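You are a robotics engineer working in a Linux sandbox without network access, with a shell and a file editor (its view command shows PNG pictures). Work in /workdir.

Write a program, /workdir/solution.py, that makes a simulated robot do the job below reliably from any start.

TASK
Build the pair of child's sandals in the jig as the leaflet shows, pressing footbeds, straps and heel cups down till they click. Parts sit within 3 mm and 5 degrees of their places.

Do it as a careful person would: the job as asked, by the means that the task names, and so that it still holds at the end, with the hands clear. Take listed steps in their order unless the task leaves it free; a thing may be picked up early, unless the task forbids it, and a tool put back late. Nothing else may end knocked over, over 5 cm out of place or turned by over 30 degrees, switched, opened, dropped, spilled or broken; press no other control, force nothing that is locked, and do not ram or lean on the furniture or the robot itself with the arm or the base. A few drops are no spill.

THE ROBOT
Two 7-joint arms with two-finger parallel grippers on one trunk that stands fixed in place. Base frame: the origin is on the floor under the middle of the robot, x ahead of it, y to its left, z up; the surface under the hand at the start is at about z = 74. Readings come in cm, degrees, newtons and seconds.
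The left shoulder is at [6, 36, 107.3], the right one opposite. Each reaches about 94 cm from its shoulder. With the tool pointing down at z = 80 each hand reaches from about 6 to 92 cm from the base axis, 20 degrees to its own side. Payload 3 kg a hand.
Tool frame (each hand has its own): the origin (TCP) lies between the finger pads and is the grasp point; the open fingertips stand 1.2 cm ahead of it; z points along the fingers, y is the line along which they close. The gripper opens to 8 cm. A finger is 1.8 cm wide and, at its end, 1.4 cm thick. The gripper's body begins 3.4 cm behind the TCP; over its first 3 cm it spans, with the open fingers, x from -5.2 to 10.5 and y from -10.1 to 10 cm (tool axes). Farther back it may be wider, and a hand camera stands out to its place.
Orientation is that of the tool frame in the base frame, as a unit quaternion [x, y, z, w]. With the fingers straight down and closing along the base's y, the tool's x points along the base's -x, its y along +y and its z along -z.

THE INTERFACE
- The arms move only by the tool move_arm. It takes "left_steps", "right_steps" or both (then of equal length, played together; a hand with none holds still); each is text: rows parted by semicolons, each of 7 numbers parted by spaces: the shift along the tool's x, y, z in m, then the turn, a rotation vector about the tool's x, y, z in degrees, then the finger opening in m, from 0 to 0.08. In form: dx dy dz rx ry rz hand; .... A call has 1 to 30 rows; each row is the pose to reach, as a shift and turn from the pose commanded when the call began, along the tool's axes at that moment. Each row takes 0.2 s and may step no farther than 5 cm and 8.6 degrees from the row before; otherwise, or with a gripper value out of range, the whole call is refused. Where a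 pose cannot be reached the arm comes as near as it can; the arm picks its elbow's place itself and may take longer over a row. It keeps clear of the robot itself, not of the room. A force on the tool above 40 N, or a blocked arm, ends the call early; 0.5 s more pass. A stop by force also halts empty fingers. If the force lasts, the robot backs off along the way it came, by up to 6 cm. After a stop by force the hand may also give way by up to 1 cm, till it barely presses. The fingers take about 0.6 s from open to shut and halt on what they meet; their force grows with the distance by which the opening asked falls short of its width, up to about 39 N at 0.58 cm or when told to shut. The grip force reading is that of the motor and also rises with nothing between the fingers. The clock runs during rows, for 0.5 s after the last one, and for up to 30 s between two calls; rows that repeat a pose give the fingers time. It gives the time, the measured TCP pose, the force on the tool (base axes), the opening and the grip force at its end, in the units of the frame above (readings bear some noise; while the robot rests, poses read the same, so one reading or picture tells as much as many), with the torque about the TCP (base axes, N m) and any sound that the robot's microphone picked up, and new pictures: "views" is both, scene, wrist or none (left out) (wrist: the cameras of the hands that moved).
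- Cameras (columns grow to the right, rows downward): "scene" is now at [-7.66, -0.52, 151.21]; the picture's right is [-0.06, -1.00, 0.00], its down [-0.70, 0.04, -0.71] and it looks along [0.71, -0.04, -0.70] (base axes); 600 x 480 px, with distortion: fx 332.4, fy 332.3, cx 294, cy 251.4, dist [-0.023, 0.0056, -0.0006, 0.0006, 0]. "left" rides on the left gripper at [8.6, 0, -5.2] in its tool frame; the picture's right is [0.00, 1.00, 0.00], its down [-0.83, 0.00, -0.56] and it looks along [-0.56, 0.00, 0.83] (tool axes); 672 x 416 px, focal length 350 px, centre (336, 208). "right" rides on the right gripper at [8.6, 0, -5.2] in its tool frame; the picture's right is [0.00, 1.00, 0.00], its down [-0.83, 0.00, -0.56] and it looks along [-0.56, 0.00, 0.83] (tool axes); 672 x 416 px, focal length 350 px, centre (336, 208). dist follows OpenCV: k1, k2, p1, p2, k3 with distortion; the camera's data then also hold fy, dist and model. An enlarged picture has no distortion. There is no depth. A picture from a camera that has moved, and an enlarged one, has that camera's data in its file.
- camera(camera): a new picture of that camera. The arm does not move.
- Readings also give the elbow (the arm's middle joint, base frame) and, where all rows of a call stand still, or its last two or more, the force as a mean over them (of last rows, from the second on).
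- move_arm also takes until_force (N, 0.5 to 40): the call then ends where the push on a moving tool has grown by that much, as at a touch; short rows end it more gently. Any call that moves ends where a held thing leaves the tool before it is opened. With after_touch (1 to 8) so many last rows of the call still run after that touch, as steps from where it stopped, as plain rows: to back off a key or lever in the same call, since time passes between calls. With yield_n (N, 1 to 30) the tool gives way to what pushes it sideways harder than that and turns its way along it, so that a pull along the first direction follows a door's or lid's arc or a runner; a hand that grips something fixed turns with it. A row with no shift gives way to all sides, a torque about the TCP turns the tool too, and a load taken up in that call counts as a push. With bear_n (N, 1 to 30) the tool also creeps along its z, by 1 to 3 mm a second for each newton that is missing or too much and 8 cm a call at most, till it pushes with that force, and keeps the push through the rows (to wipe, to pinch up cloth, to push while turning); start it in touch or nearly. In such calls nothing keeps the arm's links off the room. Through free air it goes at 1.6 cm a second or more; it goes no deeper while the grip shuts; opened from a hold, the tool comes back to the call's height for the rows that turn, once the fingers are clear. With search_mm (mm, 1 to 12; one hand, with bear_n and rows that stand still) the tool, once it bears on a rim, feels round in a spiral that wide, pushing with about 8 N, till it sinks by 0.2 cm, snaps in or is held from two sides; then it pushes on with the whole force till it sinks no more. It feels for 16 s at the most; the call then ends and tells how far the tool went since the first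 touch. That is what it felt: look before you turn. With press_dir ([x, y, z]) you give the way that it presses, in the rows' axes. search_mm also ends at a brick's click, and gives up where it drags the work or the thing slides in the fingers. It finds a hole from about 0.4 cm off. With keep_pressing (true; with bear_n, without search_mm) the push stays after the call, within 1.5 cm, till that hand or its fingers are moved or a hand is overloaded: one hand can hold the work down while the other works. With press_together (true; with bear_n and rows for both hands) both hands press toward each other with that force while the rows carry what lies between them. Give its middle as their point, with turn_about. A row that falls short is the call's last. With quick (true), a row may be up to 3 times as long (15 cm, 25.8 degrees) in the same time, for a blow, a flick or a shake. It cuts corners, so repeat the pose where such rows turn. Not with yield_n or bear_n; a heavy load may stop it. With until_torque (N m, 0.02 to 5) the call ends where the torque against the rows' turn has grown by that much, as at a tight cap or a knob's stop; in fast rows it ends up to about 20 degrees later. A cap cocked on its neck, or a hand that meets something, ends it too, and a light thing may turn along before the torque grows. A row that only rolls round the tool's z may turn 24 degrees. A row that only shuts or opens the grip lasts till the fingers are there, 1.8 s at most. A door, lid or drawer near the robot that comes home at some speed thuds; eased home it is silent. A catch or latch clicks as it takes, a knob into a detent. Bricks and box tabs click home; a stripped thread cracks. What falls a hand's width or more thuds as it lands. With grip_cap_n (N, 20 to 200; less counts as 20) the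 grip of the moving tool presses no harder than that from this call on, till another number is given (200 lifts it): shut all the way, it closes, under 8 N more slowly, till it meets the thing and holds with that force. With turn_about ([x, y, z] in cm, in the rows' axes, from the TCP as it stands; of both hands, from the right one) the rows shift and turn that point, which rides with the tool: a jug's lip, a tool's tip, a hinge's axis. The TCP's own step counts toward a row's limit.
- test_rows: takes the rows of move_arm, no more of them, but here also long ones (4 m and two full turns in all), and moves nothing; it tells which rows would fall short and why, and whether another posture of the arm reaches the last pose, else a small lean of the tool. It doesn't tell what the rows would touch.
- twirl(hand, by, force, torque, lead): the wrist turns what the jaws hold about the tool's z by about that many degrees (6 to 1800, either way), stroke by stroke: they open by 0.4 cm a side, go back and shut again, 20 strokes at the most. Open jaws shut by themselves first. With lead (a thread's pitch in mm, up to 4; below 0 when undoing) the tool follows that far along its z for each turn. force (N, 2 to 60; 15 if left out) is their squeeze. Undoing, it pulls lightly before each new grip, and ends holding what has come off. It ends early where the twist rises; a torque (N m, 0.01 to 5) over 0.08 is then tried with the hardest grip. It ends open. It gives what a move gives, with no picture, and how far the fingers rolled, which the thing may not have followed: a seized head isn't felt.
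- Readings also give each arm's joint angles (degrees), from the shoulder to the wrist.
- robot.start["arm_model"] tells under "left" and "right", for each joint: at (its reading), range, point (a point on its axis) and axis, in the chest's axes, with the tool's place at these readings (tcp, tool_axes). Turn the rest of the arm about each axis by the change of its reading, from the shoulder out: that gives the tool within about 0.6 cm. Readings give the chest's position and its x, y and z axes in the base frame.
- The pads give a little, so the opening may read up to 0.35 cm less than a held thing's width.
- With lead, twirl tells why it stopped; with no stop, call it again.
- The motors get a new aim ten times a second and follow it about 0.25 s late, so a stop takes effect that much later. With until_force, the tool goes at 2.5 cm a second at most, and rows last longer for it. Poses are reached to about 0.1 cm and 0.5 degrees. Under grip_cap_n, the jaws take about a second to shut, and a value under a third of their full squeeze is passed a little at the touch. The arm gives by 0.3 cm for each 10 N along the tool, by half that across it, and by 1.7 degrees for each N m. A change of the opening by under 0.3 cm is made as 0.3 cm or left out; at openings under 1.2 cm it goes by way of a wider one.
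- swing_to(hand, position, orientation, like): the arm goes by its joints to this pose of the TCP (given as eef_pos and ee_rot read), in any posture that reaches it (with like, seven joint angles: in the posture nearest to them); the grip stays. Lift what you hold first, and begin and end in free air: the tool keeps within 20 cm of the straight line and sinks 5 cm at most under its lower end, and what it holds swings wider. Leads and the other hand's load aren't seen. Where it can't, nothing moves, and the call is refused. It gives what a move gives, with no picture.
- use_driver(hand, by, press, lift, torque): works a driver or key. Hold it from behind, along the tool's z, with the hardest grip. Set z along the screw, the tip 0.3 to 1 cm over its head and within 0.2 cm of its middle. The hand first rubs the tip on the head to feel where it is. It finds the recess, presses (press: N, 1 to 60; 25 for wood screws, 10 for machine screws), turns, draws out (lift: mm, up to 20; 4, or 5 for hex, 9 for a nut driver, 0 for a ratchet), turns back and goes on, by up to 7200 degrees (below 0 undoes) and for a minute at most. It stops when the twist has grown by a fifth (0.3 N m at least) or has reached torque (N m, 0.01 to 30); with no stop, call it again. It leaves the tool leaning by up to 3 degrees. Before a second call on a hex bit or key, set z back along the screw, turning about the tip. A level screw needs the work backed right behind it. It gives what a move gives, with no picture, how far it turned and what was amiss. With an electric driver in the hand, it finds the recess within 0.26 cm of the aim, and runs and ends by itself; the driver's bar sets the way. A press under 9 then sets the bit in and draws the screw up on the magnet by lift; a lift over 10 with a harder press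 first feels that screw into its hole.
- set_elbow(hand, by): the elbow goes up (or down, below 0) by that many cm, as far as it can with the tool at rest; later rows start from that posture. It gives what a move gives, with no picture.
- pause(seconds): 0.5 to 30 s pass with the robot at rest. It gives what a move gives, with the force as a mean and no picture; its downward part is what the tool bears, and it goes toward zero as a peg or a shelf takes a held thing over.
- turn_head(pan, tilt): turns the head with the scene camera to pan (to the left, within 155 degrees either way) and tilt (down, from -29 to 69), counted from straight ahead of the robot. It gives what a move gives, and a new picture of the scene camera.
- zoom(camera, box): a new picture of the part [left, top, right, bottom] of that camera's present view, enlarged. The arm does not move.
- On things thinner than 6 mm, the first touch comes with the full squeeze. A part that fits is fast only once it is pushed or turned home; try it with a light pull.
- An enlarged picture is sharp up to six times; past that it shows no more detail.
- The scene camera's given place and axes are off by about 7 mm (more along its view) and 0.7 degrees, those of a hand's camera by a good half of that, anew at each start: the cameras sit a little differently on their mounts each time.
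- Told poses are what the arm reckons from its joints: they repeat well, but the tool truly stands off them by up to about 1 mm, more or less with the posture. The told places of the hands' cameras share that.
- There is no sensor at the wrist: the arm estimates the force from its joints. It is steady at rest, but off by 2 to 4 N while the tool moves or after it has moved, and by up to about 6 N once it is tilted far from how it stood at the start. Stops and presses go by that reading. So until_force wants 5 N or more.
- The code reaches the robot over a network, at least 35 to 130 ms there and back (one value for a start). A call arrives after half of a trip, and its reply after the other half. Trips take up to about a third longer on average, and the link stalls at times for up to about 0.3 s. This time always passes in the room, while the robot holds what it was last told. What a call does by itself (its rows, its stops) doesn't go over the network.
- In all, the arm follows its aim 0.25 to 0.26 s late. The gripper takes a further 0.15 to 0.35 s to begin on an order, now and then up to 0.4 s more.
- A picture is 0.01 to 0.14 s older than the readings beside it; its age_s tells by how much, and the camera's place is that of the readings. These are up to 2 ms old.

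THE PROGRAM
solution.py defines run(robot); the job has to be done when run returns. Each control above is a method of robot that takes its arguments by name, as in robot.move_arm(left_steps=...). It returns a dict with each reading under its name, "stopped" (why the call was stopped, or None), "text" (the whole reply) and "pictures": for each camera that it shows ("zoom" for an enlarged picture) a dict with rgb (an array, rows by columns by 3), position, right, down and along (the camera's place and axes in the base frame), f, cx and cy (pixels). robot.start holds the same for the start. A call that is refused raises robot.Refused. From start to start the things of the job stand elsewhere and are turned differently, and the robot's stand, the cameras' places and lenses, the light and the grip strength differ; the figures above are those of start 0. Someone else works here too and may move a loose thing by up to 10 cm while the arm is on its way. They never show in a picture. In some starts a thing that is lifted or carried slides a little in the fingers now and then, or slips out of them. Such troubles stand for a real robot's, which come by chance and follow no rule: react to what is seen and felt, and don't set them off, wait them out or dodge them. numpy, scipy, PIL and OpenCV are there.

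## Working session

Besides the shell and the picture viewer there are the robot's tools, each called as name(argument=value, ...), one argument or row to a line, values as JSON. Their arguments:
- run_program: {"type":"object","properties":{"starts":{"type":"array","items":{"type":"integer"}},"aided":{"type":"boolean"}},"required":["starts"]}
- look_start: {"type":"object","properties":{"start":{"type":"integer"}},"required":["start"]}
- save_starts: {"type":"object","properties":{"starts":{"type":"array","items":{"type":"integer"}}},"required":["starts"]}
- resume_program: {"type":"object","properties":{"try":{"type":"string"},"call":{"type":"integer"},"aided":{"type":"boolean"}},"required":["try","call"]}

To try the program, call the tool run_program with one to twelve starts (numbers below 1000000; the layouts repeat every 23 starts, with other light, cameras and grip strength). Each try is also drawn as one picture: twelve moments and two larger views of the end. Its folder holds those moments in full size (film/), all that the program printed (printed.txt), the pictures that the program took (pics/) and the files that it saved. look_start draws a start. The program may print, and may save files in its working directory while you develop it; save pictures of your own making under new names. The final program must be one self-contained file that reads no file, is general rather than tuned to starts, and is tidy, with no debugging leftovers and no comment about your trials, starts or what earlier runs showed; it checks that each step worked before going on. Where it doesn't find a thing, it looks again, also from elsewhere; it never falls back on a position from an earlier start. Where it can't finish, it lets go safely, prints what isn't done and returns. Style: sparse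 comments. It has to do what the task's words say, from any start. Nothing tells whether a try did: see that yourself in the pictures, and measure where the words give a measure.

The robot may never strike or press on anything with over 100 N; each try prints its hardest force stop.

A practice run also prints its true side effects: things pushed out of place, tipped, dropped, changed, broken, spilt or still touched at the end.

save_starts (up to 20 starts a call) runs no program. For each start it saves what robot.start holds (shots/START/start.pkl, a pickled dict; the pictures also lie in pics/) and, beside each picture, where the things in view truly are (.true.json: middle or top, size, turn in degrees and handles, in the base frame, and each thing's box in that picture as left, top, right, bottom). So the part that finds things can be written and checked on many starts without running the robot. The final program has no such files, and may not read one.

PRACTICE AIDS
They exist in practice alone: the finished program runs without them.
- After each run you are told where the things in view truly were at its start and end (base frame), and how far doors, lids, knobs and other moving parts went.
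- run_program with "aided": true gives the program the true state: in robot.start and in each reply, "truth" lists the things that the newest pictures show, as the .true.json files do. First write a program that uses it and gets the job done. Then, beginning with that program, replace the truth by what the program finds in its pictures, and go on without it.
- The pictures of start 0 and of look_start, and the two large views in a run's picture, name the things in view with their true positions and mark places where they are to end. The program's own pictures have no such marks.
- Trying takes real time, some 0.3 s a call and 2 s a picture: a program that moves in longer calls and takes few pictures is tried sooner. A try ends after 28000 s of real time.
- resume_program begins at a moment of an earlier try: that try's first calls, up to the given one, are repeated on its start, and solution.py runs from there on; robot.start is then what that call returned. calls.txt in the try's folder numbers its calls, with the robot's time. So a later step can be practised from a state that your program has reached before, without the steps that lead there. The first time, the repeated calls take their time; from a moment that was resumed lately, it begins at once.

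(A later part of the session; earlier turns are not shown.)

View /workdir/pics/all0.png

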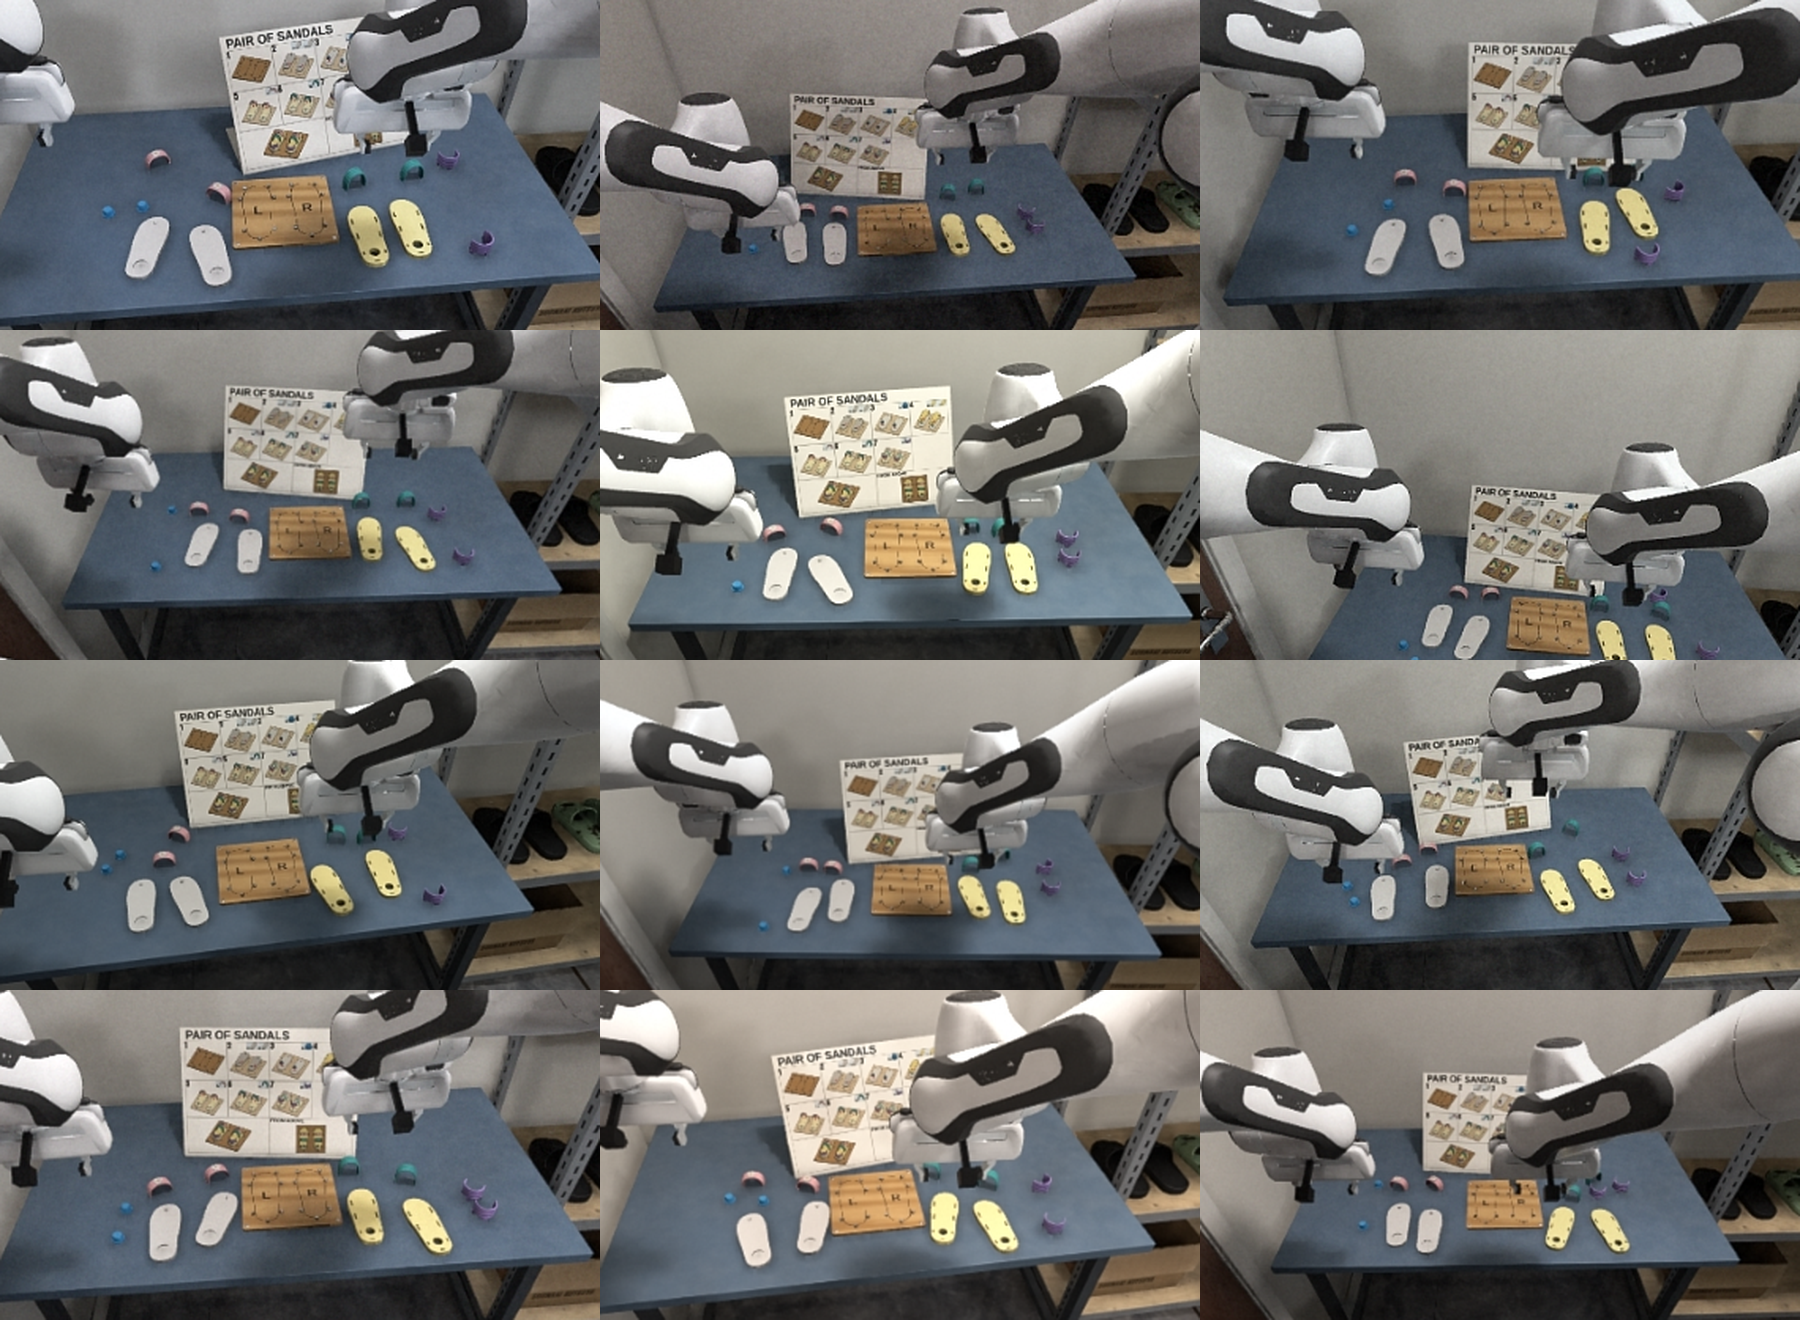

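View /workdir/pics/all1.png

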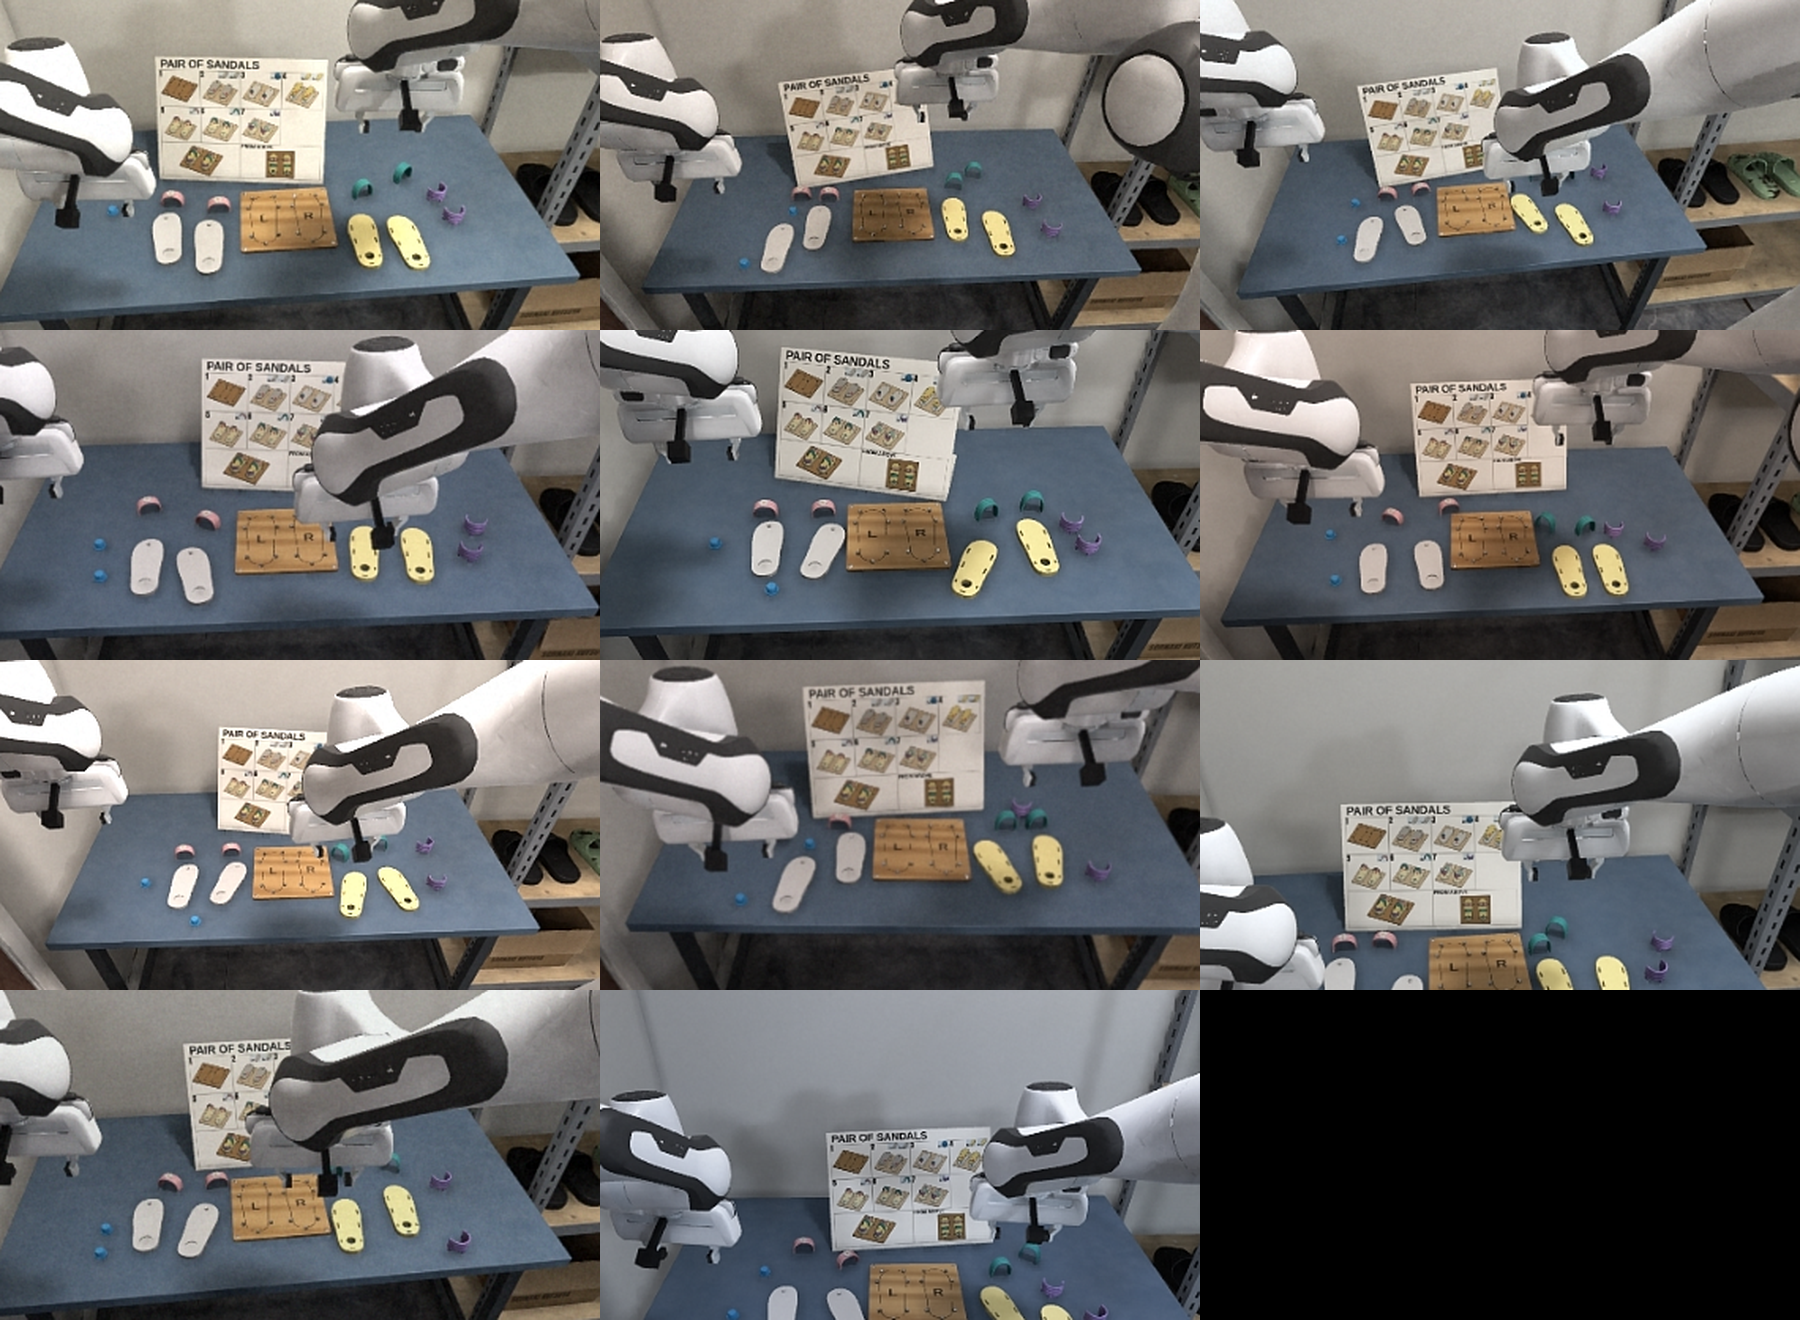

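```bash
cd /workdir; cat > solution.py <<'E'
import numpy as np, pickle
from PIL import Image
def run(robot):
    print(robot.start['truth'])
    def z(cam,box,name):
        r=robot.zoom(camera=cam,box=box)
        p=r['pictures']['zoom']
        print(name,{k:(v if k!='rgb' else v.shape) for k,v in p.items()}, r['clock'] if 'clock' in r else None, r['text'])
        Image.fromarray(p['rgb']).save(name+'.png')
    z('scene',[205,140,325,232],'leaf')
    z('scene',[205,140,270,185],'leaf1')
    z('scene',[260,140,325,185],'leaf2')
    z('scene',[205,172,270,217],'leaf3')
    z('scene',[260,172,325,217],'leaf4')
    z('scene',[215,195,275,232],'leaf5')
    z('scene',[260,195,325,232],'leaf6')
    z('scene',[255,225,335,275],'jig')
E
python3 -c "
import json
for s in range(23):
  for c in ['scene','left','right']:
    t=json.load(open(f'shots/{s}/pics/000_{c}.true.json'))
    for o in t['things']:
        if not any(w in o['name'] for w in ['white','blue','yellow','pink','teal','purple','door']): print(s,c,o)
"
```

```text
7 scene {'name': 'sandal leaflet', 'centre': [98.1, -12.9, 87.3], 'size': [42.0, 19.3, 26.5], 'yaw': -86.0, 'tilt': 0, 'foot_top_z': [74.0, 100.5], 'box': [261, 169, 351, 239]}
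7 left {'name': 'sandal leaflet', 'centre': [98.1, -12.9, 87.3], 'size': [42.0, 19.3, 26.5], 'yaw': -86.0, 'tilt': 0, 'foot_top_z': [74.0, 100.5], 'box': [0, 288, 227, 416]}
7 right {'name': 'sandal leaflet', 'centre': [98.1, -12.9, 87.3], 'size': [42.0, 19.3, 26.5], 'yaw': -86.0, 'tilt': 0, 'foot_top_z': [74.0, 100.5], 'box': [230, 322, 572, 416]}
13 scene {'name': 'sandal leaflet', 'centre': [99.6, -1.3, 87.3], 'size': [42.0, 19.3, 26.5], 'yaw': -80.0, 'tilt': 0, 'foot_top_z': [74.0, 100.5], 'box': [223, 154, 321, 229]}
13 left {'name': 'sandal leaflet', 'centre': [99.6, -1.3, 87.3], 'size': [42.0, 19.3, 26.5], 'yaw': -80.0, 'tilt': 0, 'foot_top_z': [74.0, 100.5], 'box': [0, 315, 278, 416]}
13 right {'name': 'sandal leaflet', 'centre': [99.6, -1.3, 87.3], 'size': [42.0, 19.3, 26.5], 'yaw': -80.0, 'tilt': 0, 'foot_top_z': [74.0, 100.5], 'box': [302, 220, 672, 416]}
22 scene {'name': 'sandal leaflet', 'centre': [102.0, 6.7, 87.3], 'size': [42.0, 19.3, 26.5], 'yaw': -79.0, 'tilt': 0, 'foot_top_z': [74.0, 100.5], 'box': [253, 197, 359, 276]}
22 left {'name': 'sandal leaflet', 'centre': [102.0, 6.7, 87.3], 'size': [42.0, 19.3, 26.5], 'yaw': -79.0, 'tilt': 0, 'foot_top_z': [74.0, 100.5], 'box': [0, 336, 265, 416]}
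22 right {'name': 'sandal leaflet', 'centre': [102.0, 6.7, 87.3], 'size': [42.0, 19.3, 26.5], 'yaw': -79.0, 'tilt': 0, 'foot_top_z': [74.0, 100.5], 'box': [335, 274, 672, 416]}
```

run_program(
  starts=[12],
  aided=true,
)

```text
start 12: the program ran to its end; ended at 2 s after 8 calls; force stops 0; side effects: none; picture: runs/003_start12/film.png
truly, at the start (base frame, cm): white left-foot outsole middle [68.7, 27.0, 74.8], turned -77.0 degrees; blue heel pad middle [78.0, 41.8, 74.8], turned -98.0 degrees; white right-foot outsole middle [66.1, 17.3, 74.8], turned -84.0 degrees; blue heel pad middle [83.7, 38.7, 74.8], turned -111.0 degrees; yellow left-foot footbed middle [67.4, -17.1, 74.6], turned -86.0 degrees; pink toe strap middle [80.7, 27.9, 75.9], turned -90.0 degrees; teal instep strap middle [83.2, -18.3, 76.4], turned -66.0 degrees; purple heel cup middle [74.0, -38.6, 75.7], turned -84.0 degrees; yellow right-foot footbed middle [66.8, -26.5, 74.6], turned -81.0 degrees; pink toe strap middle [78.3, 16.4, 75.9], turned -83.0 degrees; teal instep strap middle [89.8, -29.3, 76.4], turned -50.0 degrees; purple heel cup middle [82.1, -36.6, 75.7], turned -55.0 degrees; door lever middle [33.5, 65.7, 102.1], turned to -0.0 degrees (shut 0.0, open 40.0)
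truly, at the end (base frame, cm): white left-foot outsole middle [68.7, 27.0, 74.8], turned -77.0 degrees; blue heel pad middle [78.0, 41.8, 74.8], turned -98.0 degrees; white right-foot outsole middle [66.1, 17.3, 74.8], turned -84.0 degrees; blue heel pad middle [83.7, 38.7, 74.8], turned -111.0 degrees; yellow left-foot footbed middle [67.4, -17.1, 74.6], turned -86.0 degrees; pink toe strap middle [80.7, 27.9, 75.9], turned -90.0 degrees; teal instep strap middle [83.2, -18.3, 76.4], turned -66.0 degrees; purple heel cup middle [74.0, -38.6, 75.7], turned -84.0 degrees; yellow right-foot footbed middle [66.8, -26.5, 74.6], turned -81.0 degrees; pink toe strap middle [78.3, 16.4, 75.9], turned -83.0 degrees; teal instep strap middle [89.8, -29.3, 76.4], turned -50.0 degrees; purple heel cup middle [82.1, -36.6, 75.7], turned -55.0 degrees; door lever middle [33.5, 65.7, 102.1], turned to -0.0 degrees (shut 0.0, open 40.0)
truly, parts that move: door lever turns from 0 (shut) to 40 (open) degrees: -0 at the start, -0 to -0 on the way, -0 at the end
  ,  0.0062, -0.7238]), 'along': array([ 0.7238, -0.0065, -0.69  ]), 'f': 1494.9, 'cx': 445.2, 'cy': 565.7, 'age_s': 0.076, 'rgb': (479, 600, 3)} None 4.97 times; it has an f, cx and cy of its own
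leaf1 {'position': array([-7.5700e+00, -9.0000e-02,  1.5133e+02]), 'right': array([-0.0089, -1.    ,  0.    ]), 'down': array([-0.69  ,  0.0061, -0.7238]), 'along': array([ 0.7238, -0.0064, -0.69  ]), 'f': 2755.0, 'cx': 820.6, 'cy': 1056.8, 'age_s': 0.073, 'rgb': (479, 600, 3)} None 9.17 times; it has an f, cx and cy of its own
leaf2 {'position': array([-7.5700e+00, -8.0000e-02,  1.5133e+02]), 'right': array([-0.0089, -1.    ,  0.    ]), 'down': array([-0.69  ,  0.0061, -0.7238]), 'along': array([ 0.7238, -0.0064, -0.69  ]), 'f': 2765.8, 'cx': 313.7, 'cy': 1059.2, 'age_s': 0.082, 'rgb': (479, 600, 3)} None 9.20 times; it has an f, cx and cy of its own
leaf3 {'position': array([-7.5700e+00, -8.0000e-02,  1.5133e+02]), 'right': array([-0.0089, -1.    ,  0.    ]), 'down': array([-0.69  ,  0.0061, -0.7238]), 'along': array([ 0.7238, -0.0064, -0.69  ]), 'f': 2758.6, 'cx': 820.1, 'cy': 763.0, 'age_s': 0.079, 'rgb': (479, 600, 3)} None 9.18 times; it has an f, cx and cy of its own
leaf4 {'position': array([-7.5700e+00, -8.0000e-02,  1.5133e+02]), 'right': array([-0.0089, -1.    ,  0.    ]), 'down': array([-0.69  ,  0.0061, -0.7238]), 'along': array([ 0.7238, -0.0064, -0.69  ]), 'f': 2769.4, 'cx': 314.1, 'cy': 764.3, 'age_s': 0.095, 'rgb': (479, 600, 3)} None 9.22 times; it has an f, cx and cy of its own
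leaf5 {'position': array([-7.5700e+00, -8.0000e-02,  1.5133e+02]), 'right': array([-0.0089, -1.    ,  0.    ]), 'down': array([-0.69  ,  0.0061, -0.7238]), 'along': array([ 0.7238, -0.0064, -0.69  ]), 'f': 2994.0, 'cx': 789.4, 'cy': 617.4, 'age_s': 0.092, 'rgb': (479, 600, 3)} None 9.96 times; it has an f, cx and cy of its own
leaf6 {'position': array([-7.5800e+00, -8.0000e-02,  1.5133e+02]), 'right': array([-0.0089, -1.    ,  0.    ]), 'down': array([-0.69  ,  0.0061, -0.7238]), 'along': array([ 0.7238, -0.0064, -0.69  ]), 'f': 2773.1, 'cx': 313.7, 'cy': 589.0, 'age_s': 0.068, 'rgb': (479, 600, 3)} None 9.23 times; it has an f, cx and cy of its own
jig {'position': array([-7.5700e+00, -8.0000e-02,  1.5133e+02]), 'right': array([-0.0089, -1.    ,  0.    ]), 'down': array([-0.69  ,  0.0061, -0.7238]), 'along': array([ 0.7238, -0.0064, -0.69  ]), 'f': 2251.1, 'cx': 292.6, 'cy': 249.6, 'age_s': 0.088, 'rgb': (479, 600, 3)} None 7.49 times; it has an f, cx and cy of its own
```

```bash
cd /workdir; ls -R runs/003_start12 | head -50; cat runs/003_start12/calls.txt; python3 -c "
from PIL import Image
W=Image.new('RGB',(1800,1437))
for i,n in enumerate(['leaf1','leaf2','leaf','leaf3','leaf4','jig','leaf5','leaf6']):
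    W.paste(Image.open(f'runs/003_start12/{n}.png'),((i%3)*600,(i//3)*479))
W.save('pics/leaf.png')"
```

```text
runs/003_start12:
calls.txt
film
film.png
jig.png
leaf.png
leaf1.png
leaf2.png
leaf3.png
leaf4.png
leaf5.png
leaf6.png
pics
printed.txt
solution.py

runs/003_start12/film:
00_0s.png
01_0s.png
02_0s.png
03_0s.png
04_0s.png
05_0s.png
06_2s.png
07_2s.png
08_2s.png
09_2s.png
10_2s.png
11_2s.png

runs/003_start12/pics:
000_left.json
000_left.png
000_right.json
000_right.png
000_scene.json
000_scene.png
001_zoom.json
001_zoom.png
002_zoom.json
002_zoom.png
003_zoom.json
003_zoom.png
004_zoom.json
004_zoom.png
005_zoom.json
005_zoom.png
006_zoom.json
006_zoom.png
007_zoom.json
1 0.1 s zoom
2 0.3 s zoom
3 0.5 s zoom
4 0.7 s zoom
5 1.0 s zoom
6 1.2 s zoom
7 1.4 s zoom
8 1.6 s zoom
```

View /workdir/pics/leaf.png

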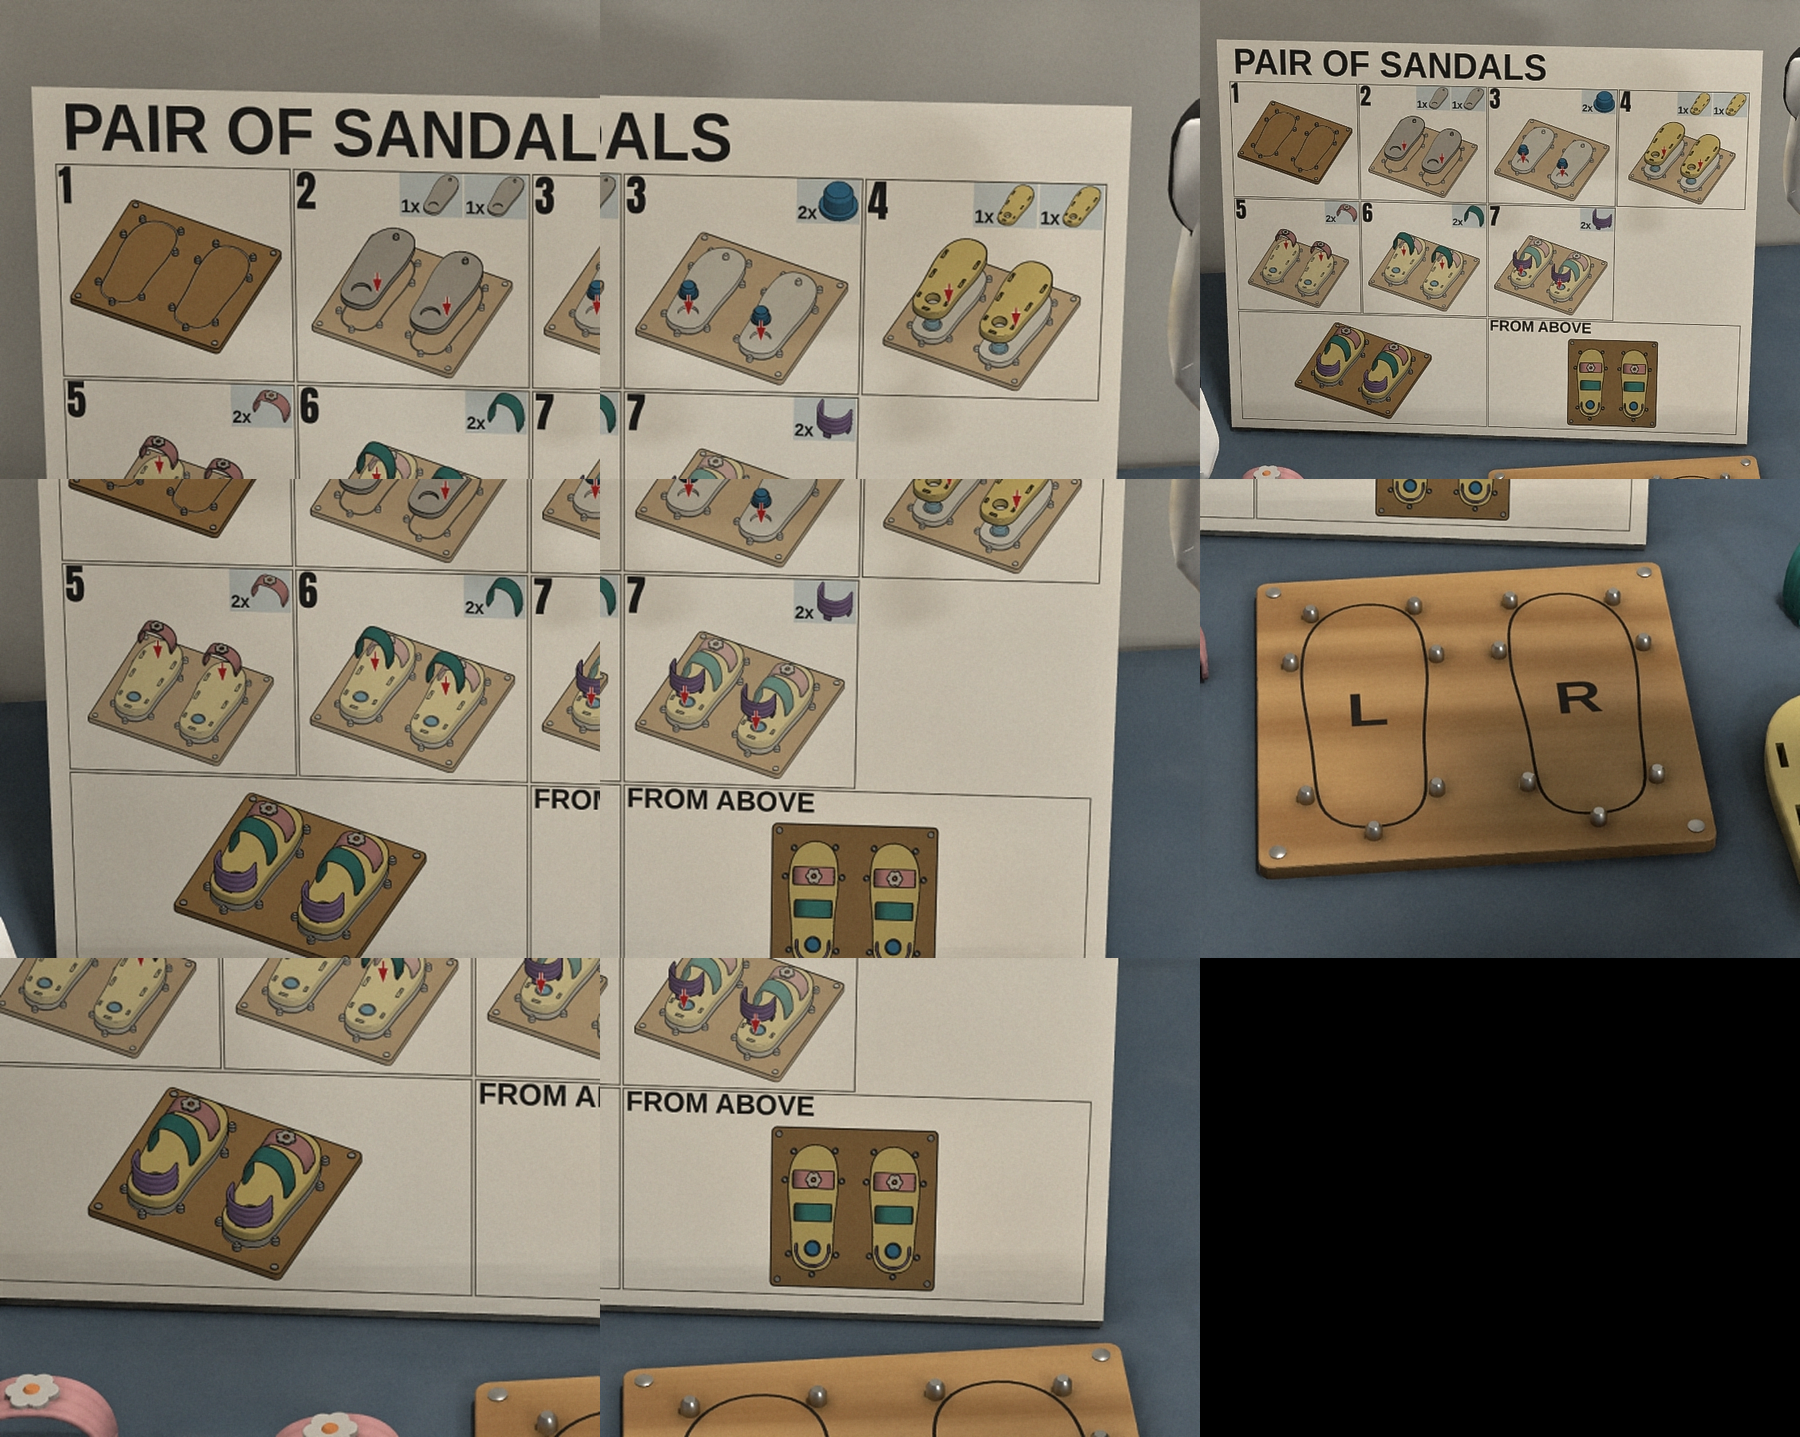

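View /workdir/runs/003_start12/film.png

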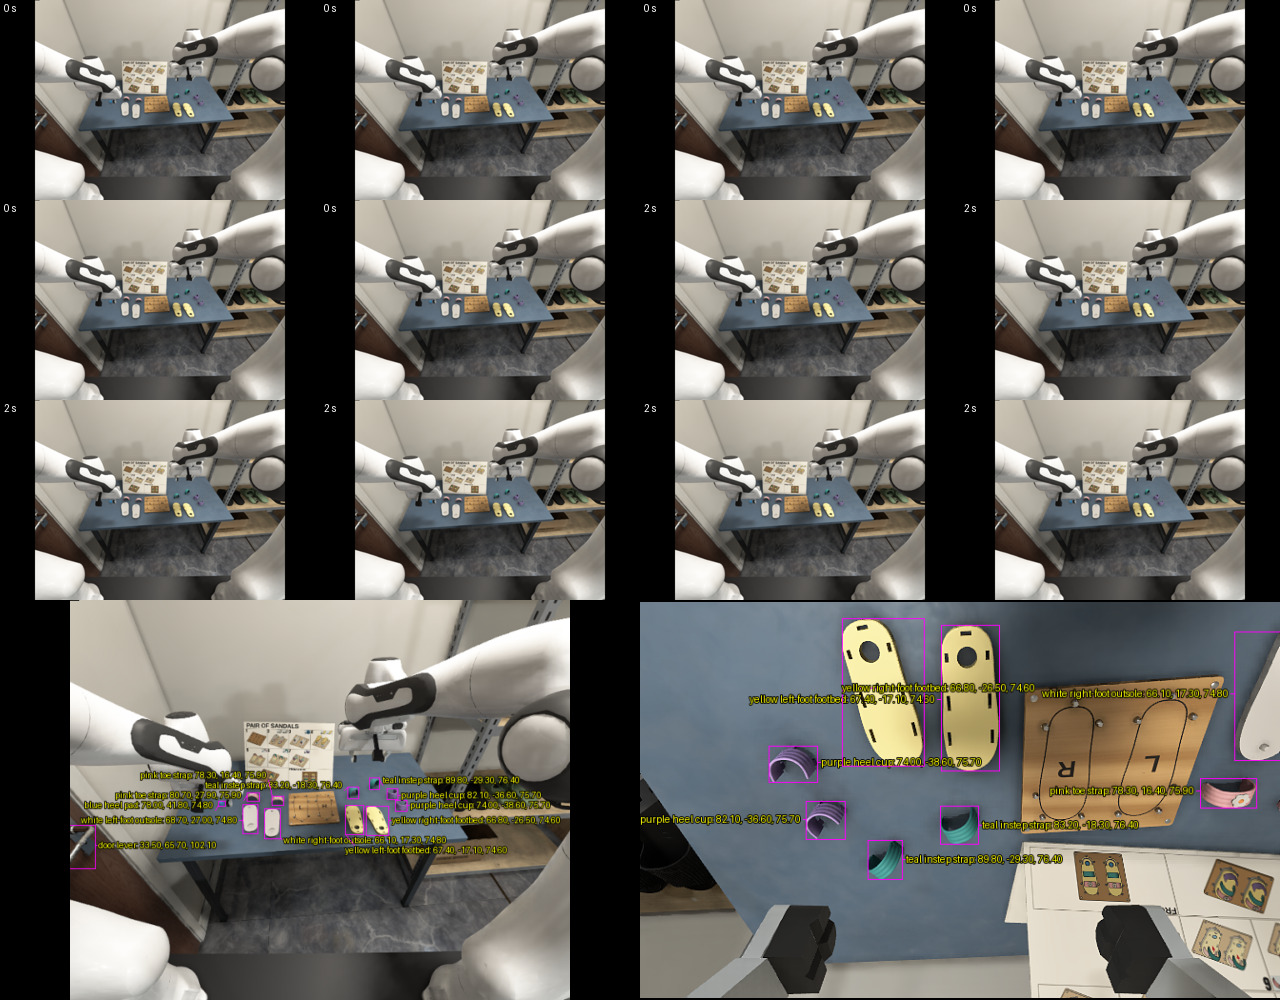

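```bash
cd /workdir
cat > /tmp/a.py <<'E'
import pickle,json,numpy as np,cv2
for s in range(23):
    st=pickle.load(open(f'shots/{s}/start.pkl','rb'))
    p=st['pictures']['scene']
    hsv=cv2.cvtColor(p['rgb'],cv2.COLOR_RGB2HSV)
    xs=np.arange(45,100,.25);ys=np.arange(-30,30,.25)
    X,Y=np.meshgrid(xs,ys,indexing='ij');P=np.stack([X,Y,X*0+75],-1)-p['position']
    u=p['cx']+p['f']*(P@p['right'])/(P@p['along']);v=p['cy']+p['f']*(P@p['down'])/(P@p['along'])
    h=cv2.remap(hsv,u.astype('f4'),v.astype('f4'),cv2.INTER_NEAREST)
    m=((h[...,0]>7)&(h[...,0]<22)&(h[...,1]>90)).astype('u1')
    m=cv2.morphologyEx(m,cv2.MORPH_CLOSE,np.ones((5,5)))
    c=max(cv2.findContours(m,0,1)[0],key=cv2.contourArea);(a,b),(w,hh),ang=cv2.minAreaRect(c)
    th={}
    for c in ['scene','left','right']:
        for o in json.load(open(f'shots/{s}/pics/000_{c}.true.json'))['things']:
            th[(o['name'],tuple(o['centre']))]=o
    far=[]
    for (n,c),o in th.items():
        if 'door' in n or 'leaf' in n: continue
        d=min(np.hypot(c[0]-6,c[1]-36),np.hypot(c[0]-6,c[1]+36))
        if d>78: far.append((n.split()[0],c[:2],round(d,1),o['yaw']))
    jx,jy=45+b*.25,-30+a*.25
    print(s,len(th),'jig %.1f %.1f  %.1fx%.1f ang %.0f'%(jx,jy,w/4,hh/4,(ang+45)%90-45),'L->Rtoe %.1f R->Ltoe %.1f'%(np.hypot(jx+4-6,jy-5-36),np.hypot(jx+4-6,jy+5+36)),set(o['foot_top_z'][0] for o in th.values() if 'foot_top_z' in o),st['chest position'],[(a,b,float(c),d) for a,b,c,d in far])
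E
python3 /tmp/a.py
```

```text
0 13 jig 73.6 -3.4  20.8x21.4 ang -2 L->Rtoe 84.2 R->Ltoe 80.9 {74.0} [0.01, 0.01, 107.31] [('pink', (91.5, 24.0), 86.3, -62.0), ('purple', (86.4, -43.2), 80.7, -84.0)]
1 13 jig 73.5 -9.4  21.0x20.8 ang 0 L->Rtoe 87.5 R->Ltoe 78.2 {74.0} [-0.01, 0.0, 107.32] [('pink', (82.5, 18.0), 78.6, -87.0), ('teal', (87.0, -25.0), 81.7, -104.0), ('pink', (80.5, 8.4), 79.4, -98.0), ('teal', (89.0, -34.4), 83.0, -93.0)]
2 13 jig 75.0 -2.4  20.6x21.4 ang -5 L->Rtoe 84.9 R->Ltoe 82.5 {74.0} [0.0, 0.01, 107.31] [('pink', (83.9, 25.7), 78.6, -81.0), ('teal', (84.7, -20.2), 80.3, -86.0), ('teal', (86.4, -29.9), 80.6, -75.0)]
3 13 jig 76.6 3.9  21.2x21.1 ang -7 L->Rtoe 83.3 R->Ltoe 87.0 {74.0} [-0.0, -0.01, 107.29] [('teal', (86.5, -11.5), 84.1, -78.0), ('teal', (87.9, -24.5), 82.7, -79.0)]
4 13 jig 69.8 -6.1  20.2x19.5 ang 1 L->Rtoe 82.5 R->Ltoe 76.3 {74.0} [0.01, 0.01, 107.29] [('pink', (81.2, 12.9), 78.7, -115.0)]
5 13 jig 73.4 -5.2  20.2x20.5 ang 0 L->Rtoe 85.0 R->Ltoe 79.8 {74.0} [0.0, -0.01, 107.3] [('pink', (83.0, 11.9), 80.7, -75.0), ('purple', (87.3, -37.4), 81.3, -56.0)]
6 13 jig 72.6 -2.4  20.9x21.6 ang -3 L->Rtoe 82.9 R->Ltoe 80.5 {74.0} [-0.01, 0.01, 107.31] [('pink', (88.2, 18.8), 84.0, -112.0), ('teal', (83.0, -22.4), 78.2, -99.0)]
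7 14 jig 73.2 -10.3  20.6x20.7 ang 4 L->Rtoe 87.7 R->Ltoe 77.5 {74.0} [-0.0, 0.01, 107.3] [('blue', (84.6, 25.7), 79.3, -81.0), ('pink', (85.5, 19.2), 81.3, -93.0), ('pink', (83.8, 12.0), 81.4, -101.0), ('teal', (86.2, -38.8), 80.2, -69.0)]
8 13 jig 74.7 -2.3  20.3x20.8 ang -2 L->Rtoe 84.6 R->Ltoe 82.3 {74.0} [0.01, -0.01, 107.3] [('pink', (82.9, 15.0), 79.7, -84.0), ('teal', (92.2, -29.1), 86.5, -120.0)]
9 13 jig 75.6 -12.1  21.3x21.3 ang 3 L->Rtoe 90.8 R->Ltoe 79.1 {74.0} [0.02, 0.01, 107.32] [('pink', (83.6, 3.8), 84.0, -70.0)]
10 13 jig 76.5 -1.9  21.7x21.9 ang -4 L->Rtoe 85.9 R->Ltoe 84.1 {74.0} [0.0, 0.01, 107.28] [('pink', (84.0, 29.2), 78.3, -89.0), ('teal', (84.4, -15.4), 81.1, -103.0), ('pink', (81.3, 15.3), 78.1, -111.0)]
11 13 jig 77.9 -6.9  21.2x22.6 ang 1 L->Rtoe 89.8 R->Ltoe 83.2 {74.0} [0.0, 0.02, 107.32] [('blue', (85.4, 31.0), 79.6, -107.0), ('pink', (84.2, 24.4), 79.1, -110.0), ('pink', (84.1, 13.5), 81.3, -125.0), ('teal', (85.5, -35.7), 79.5, -59.0)]
12 13 jig 74.1 0.3  21.4x21.3 ang -5 L->Rtoe 82.8 R->Ltoe 83.1 {74.0} [-0.01, -0.0, 107.32] [('teal', (83.2, -18.3), 79.2, -66.0), ('teal', (89.8, -29.3), 84.1, -50.0)]
13 14 jig 72.2 -8.0  21.1x20.8 ang 2 L->Rtoe 85.6 R->Ltoe 77.5 {74.0} [0.01, -0.01, 107.3] [('pink', (82.5, 16.5), 78.9, -91.0), ('pink', (81.5, 8.6), 80.3, -94.0), ('teal', (88.2, -34.9), 82.2, -105.0)]
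14 13 jig 73.7 -10.4  21.8x20.7 ang 2 L->Rtoe 88.2 R->Ltoe 78.0 {74.0} [0.01, 0.02, 107.33] [('pink', (83.4, 16.2), 79.9, -102.0), ('teal', (84.4, -30.1), 78.6, -93.0), ('pink', (83.6, 6.2), 83.1, -75.0), ('purple', (83.4, -50.0), 78.7, -78.0)]
15 12 jig 76.5 -10.5  20.7x20.7 ang 5 L->Rtoe 90.6 R->Ltoe 80.5 {74.0} [0.02, 0.0, 107.3] [('pink', (90.3, 19.4), 85.9, -75.0), ('teal', (84.8, -26.5), 79.4, -106.0), ('pink', (83.4, 6.0), 83.0, -121.0)]
16 13 jig 71.6 -9.6  21.6x20.7 ang 3 L->Rtoe 86.0 R->Ltoe 76.4 {74.0} [0.0, -0.02, 107.31] [('pink', (82.8, 18.6), 78.7, -92.0), ('pink', (81.6, 5.6), 81.5, -87.0)]
17 13 jig 76.0 -3.4  21.6x21.4 ang -2 L->Rtoe 86.3 R->Ltoe 83.0 {74.0} [0.0, 0.0, 107.3] [('pink', (83.5, 23.3), 78.5, -112.0), ('pink', (87.2, 8.6), 85.7, -71.0)]
18 13 jig 73.0 -14.3  20.9x21.1 ang 6 L->Rtoe 90.0 R->Ltoe 75.8 {74.0} [-0.01, -0.0, 107.31] [('pink', (85.3, 15.2), 82.0, -89.0), ('pink', (84.1, 1.8), 85.3, -89.0)]
19 13 jig 75.4 -13.9  21.0x21.0 ang 5 L->Rtoe 91.6 R->Ltoe 78.2 {74.0} [0.02, -0.0, 107.31] [('pink', (85.0, 5.3), 84.8, -97.0), ('purple', (87.3, -38.9), 81.4, -114.0)]
20 13 jig 73.0 -3.2  20.3x20.5 ang -1 L->Rtoe 83.6 R->Ltoe 80.5 {74.0} [0.01, 0.02, 107.31] [('pink', (82.8, 18.1), 78.9, -100.0), ('teal', (84.0, -22.0), 79.2, -116.0)]
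21 13 jig 74.4 -1.2  20.9x21.6 ang -4 L->Rtoe 83.8 R->Ltoe 82.6 {74.0} [0.02, -0.0, 107.3] [('teal', (83.7, -15.6), 80.3, -57.0), ('pink', (82.1, 12.4), 79.7, -75.0), ('teal', (86.7, -30.4), 80.9, -108.0)]
22 14 jig 75.8 3.3  20.2x20.3 ang -6 L->Rtoe 82.9 R->Ltoe 86.1 {74.0} [-0.0, 0.01, 107.29] [('pink', (88.4, 32.8), 82.5, -74.0), ('teal', (84.0, -16.4), 80.4, -76.0), ('pink', (84.1, 20.7), 79.6, -50.0), ('teal', (90.5, -24.1), 85.3, -117.0)]
```

```bash
cd /workdir; mkdir -p dev; cat > dev/xlib.py <<'E'
import numpy as np, pickle, json
from scipy.spatial.transform import Rotation as Rot
from PIL import Image
DOWN=np.diag([-1.,1,-1])
def rz(a): return Rot.from_euler('z',a,degrees=True).as_matrix()
def ry(a): return Rot.from_euler('y',a,degrees=True).as_matrix()
def orient(yaw=0,tilt=0,flip=False):
    return rz(yaw)@ry(-tilt)@(rz(180) if flip else np.eye(3))@DOWN
class X:
    def __init__(s,robot):
        s.r=robot; s.st=dict(robot.start); s.w={h:min(8,robot.start[h+'_width']) for h in('left','right')}; s.log=[]
    def up(s,r):
        s.st.update({k:v for k,v in r.items() if k!='pictures'}); return r
    def pose(s,h): return np.array(s.st[h+'_eef_pos']),Rot.from_quat(s.st[h+'_ee_rot']).as_matrix()
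    def rows(s,h,p,R,w,step=4.5,hold=0):
        p0,R0=s.pose(h); d=R0.T@(np.array(p)-p0); rv=Rot.from_matrix(R0.T@R).as_rotvec(degrees=True)
        n=max(1,int(np.ceil(max(np.linalg.norm(d)/step,np.linalg.norm(rv)/8))))
        fr=[i/n for i in range(1,n+1)]+[1]*hold
        return '; '.join(' '.join('%.5f'%v for v in [*(d*f/100),*(rv*f),w/100]) for f in fr),n
    def go(s,h,p,R,w=None,step=4.5,hold=0,**kw):
        if w is not None: s.w[h]=w
        t,n=s.rows(h,p,R,s.w[h],step,hold)
        r=s.up(s.r.move_arm(**{h+'_steps':t},**kw))
        p1,R1=s.pose(h)
        print('go',h,np.round(p,2),'err',np.round(p1-p,2),np.round(Rot.from_matrix(R1@R.T).as_rotvec(degrees=True),2),r['stopped'],r[h+'_joint angles'],r[h+'_force'],r[h+'_width'],r['clock'])
        return r
    def snap(s,h,name,T=None,rad=None):
        if T is None: p=s.r.camera(camera=h)['pictures'][h]
        else:
            p0,R=s.pose(h); c=R.T@(np.array(T)-p0)-[8.6,0,-5.2]
            z=c@[-.562,0,.827]; u=336+350.3*c[1]/z; v=208+350.3*(c@[-.827,0,-.562])/z; a=350.3*rad/z
            box=[int(max(0,u-a*1.6)),int(max(0,v-a)),int(min(672,u+a*1.6)),int(min(416,v+a))]
            p=s.r.zoom(camera=h,box=box)['pictures']['zoom']
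        p=dict(p); p['name']=name; p['hand']=h; p['st']={k:v for k,v in s.st.items() if k.startswith(h)}
        Image.fromarray(p['rgb']).save(name+'.png'); s.log.append(p)
        return p
    def view(s,h,T,R,d):
        p=np.array(T)-R@(np.array([8.6,0,-5.2])+d*np.array([-.562,0,.827]))
        return s.go(h,p,R,hold=1)
    def save(s): pickle.dump(s.log,open('log.pkl','wb'))
E
cat dev/xlib.py > solution.py; cat >> solution.py <<'E'
def run(robot):
    x=X(robot)
    x.go('left',[55,40,104],orient())
    J=[74,0.3,75]
    h='right'
    print(x.view(h,J,orient(0,0),28)['text']); x.snap(h,'j0'); x.snap(h,'j0z',J,11)
    x.view(h,J,orient(40,-15),28); x.snap(h,'j1')
    x.view(h,J,orient(-30,-15),28); x.snap(h,'j2')
    x.view(h,J,orient(0,-30),26); x.snap(h,'j3')
    x.view(h,J,orient(80,-10),26); x.snap(h,'j4')
    for n,T in (('fl',[67.4,-17.1,75.2]),('fr',[66.8,-26.5,75.2])):
        x.view(h,T,orient(90,-30),24); x.snap(h,n+'0',T,5.6)
        x.view(h,T,orient(90,0),24); x.snap(h,n+'1',T,5.6)
        x.view(h,T,orient(0,0),24); x.snap(h,n+'2',T,7)
    T=[83.2,-18.3,76.4]
    for i,(yaw,t) in enumerate([(24,0),(24,25),(0,10),(60,15),(90,10)]):
        x.view(h,T,orient(yaw,t),22); x.snap(h,'teal%d'%i,T,3.8)
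    T=[74,-38.6,75.7]
    for i,(yaw,t) in enumerate([(90,10),(50,20),(6,25),(6,0),(6,-30),(-40,10),(-84,10),(-130,0)]):
        x.view(h,T,orient(yaw,t),22); x.snap(h,'cup%d'%i,T,3.2)
    x.go(h,[60,-35,100],orient(-60,0))
    x.go(h,[55,-35,100],orient(0,0))
    h='left'
    x.view(h,J,orient(0,0),28); x.snap(h,'k0')
    x.view(h,J,orient(-40,-15),28); x.snap(h,'k1')
    x.view(h,J,orient(30,-15),28); x.snap(h,'k2')
    x.view(h,J,orient(0,-30),26); x.snap(h,'k3')
    x.view(h,J,orient(-80,-10),26); x.snap(h,'k4')
    for n,T in (('or',[66.1,17.3,75.2]),('ol',[68.7,27,75.2])):
        x.view(h,T,orient(-90,-30),24); x.snap(h,n+'0',T,5.6)
        x.view(h,T,orient(-90,15),24); x.snap(h,n+'1',T,5.6)
        x.view(h,T,orient(0,0),24); x.snap(h,n+'2',T,7)
    T=[80.7,27.9,75.9]
    for i,(yaw,t) in enumerate([(0,0),(0,25),(0,-20),(-45,15),(-90,10)]):
        x.view(h,T,orient(yaw,t),22); x.snap(h,'pink%d'%i,T,3.5)
    T=[78,41.8,74.8]
    for i,(yaw,t) in enumerate([(-30,25),(0,0),(0,-25)]):
        x.view(h,T,orient(yaw,t),22); x.snap(h,'pad%d'%i,T,2.2)
    x.save()
E
```

```text
(no output)
```

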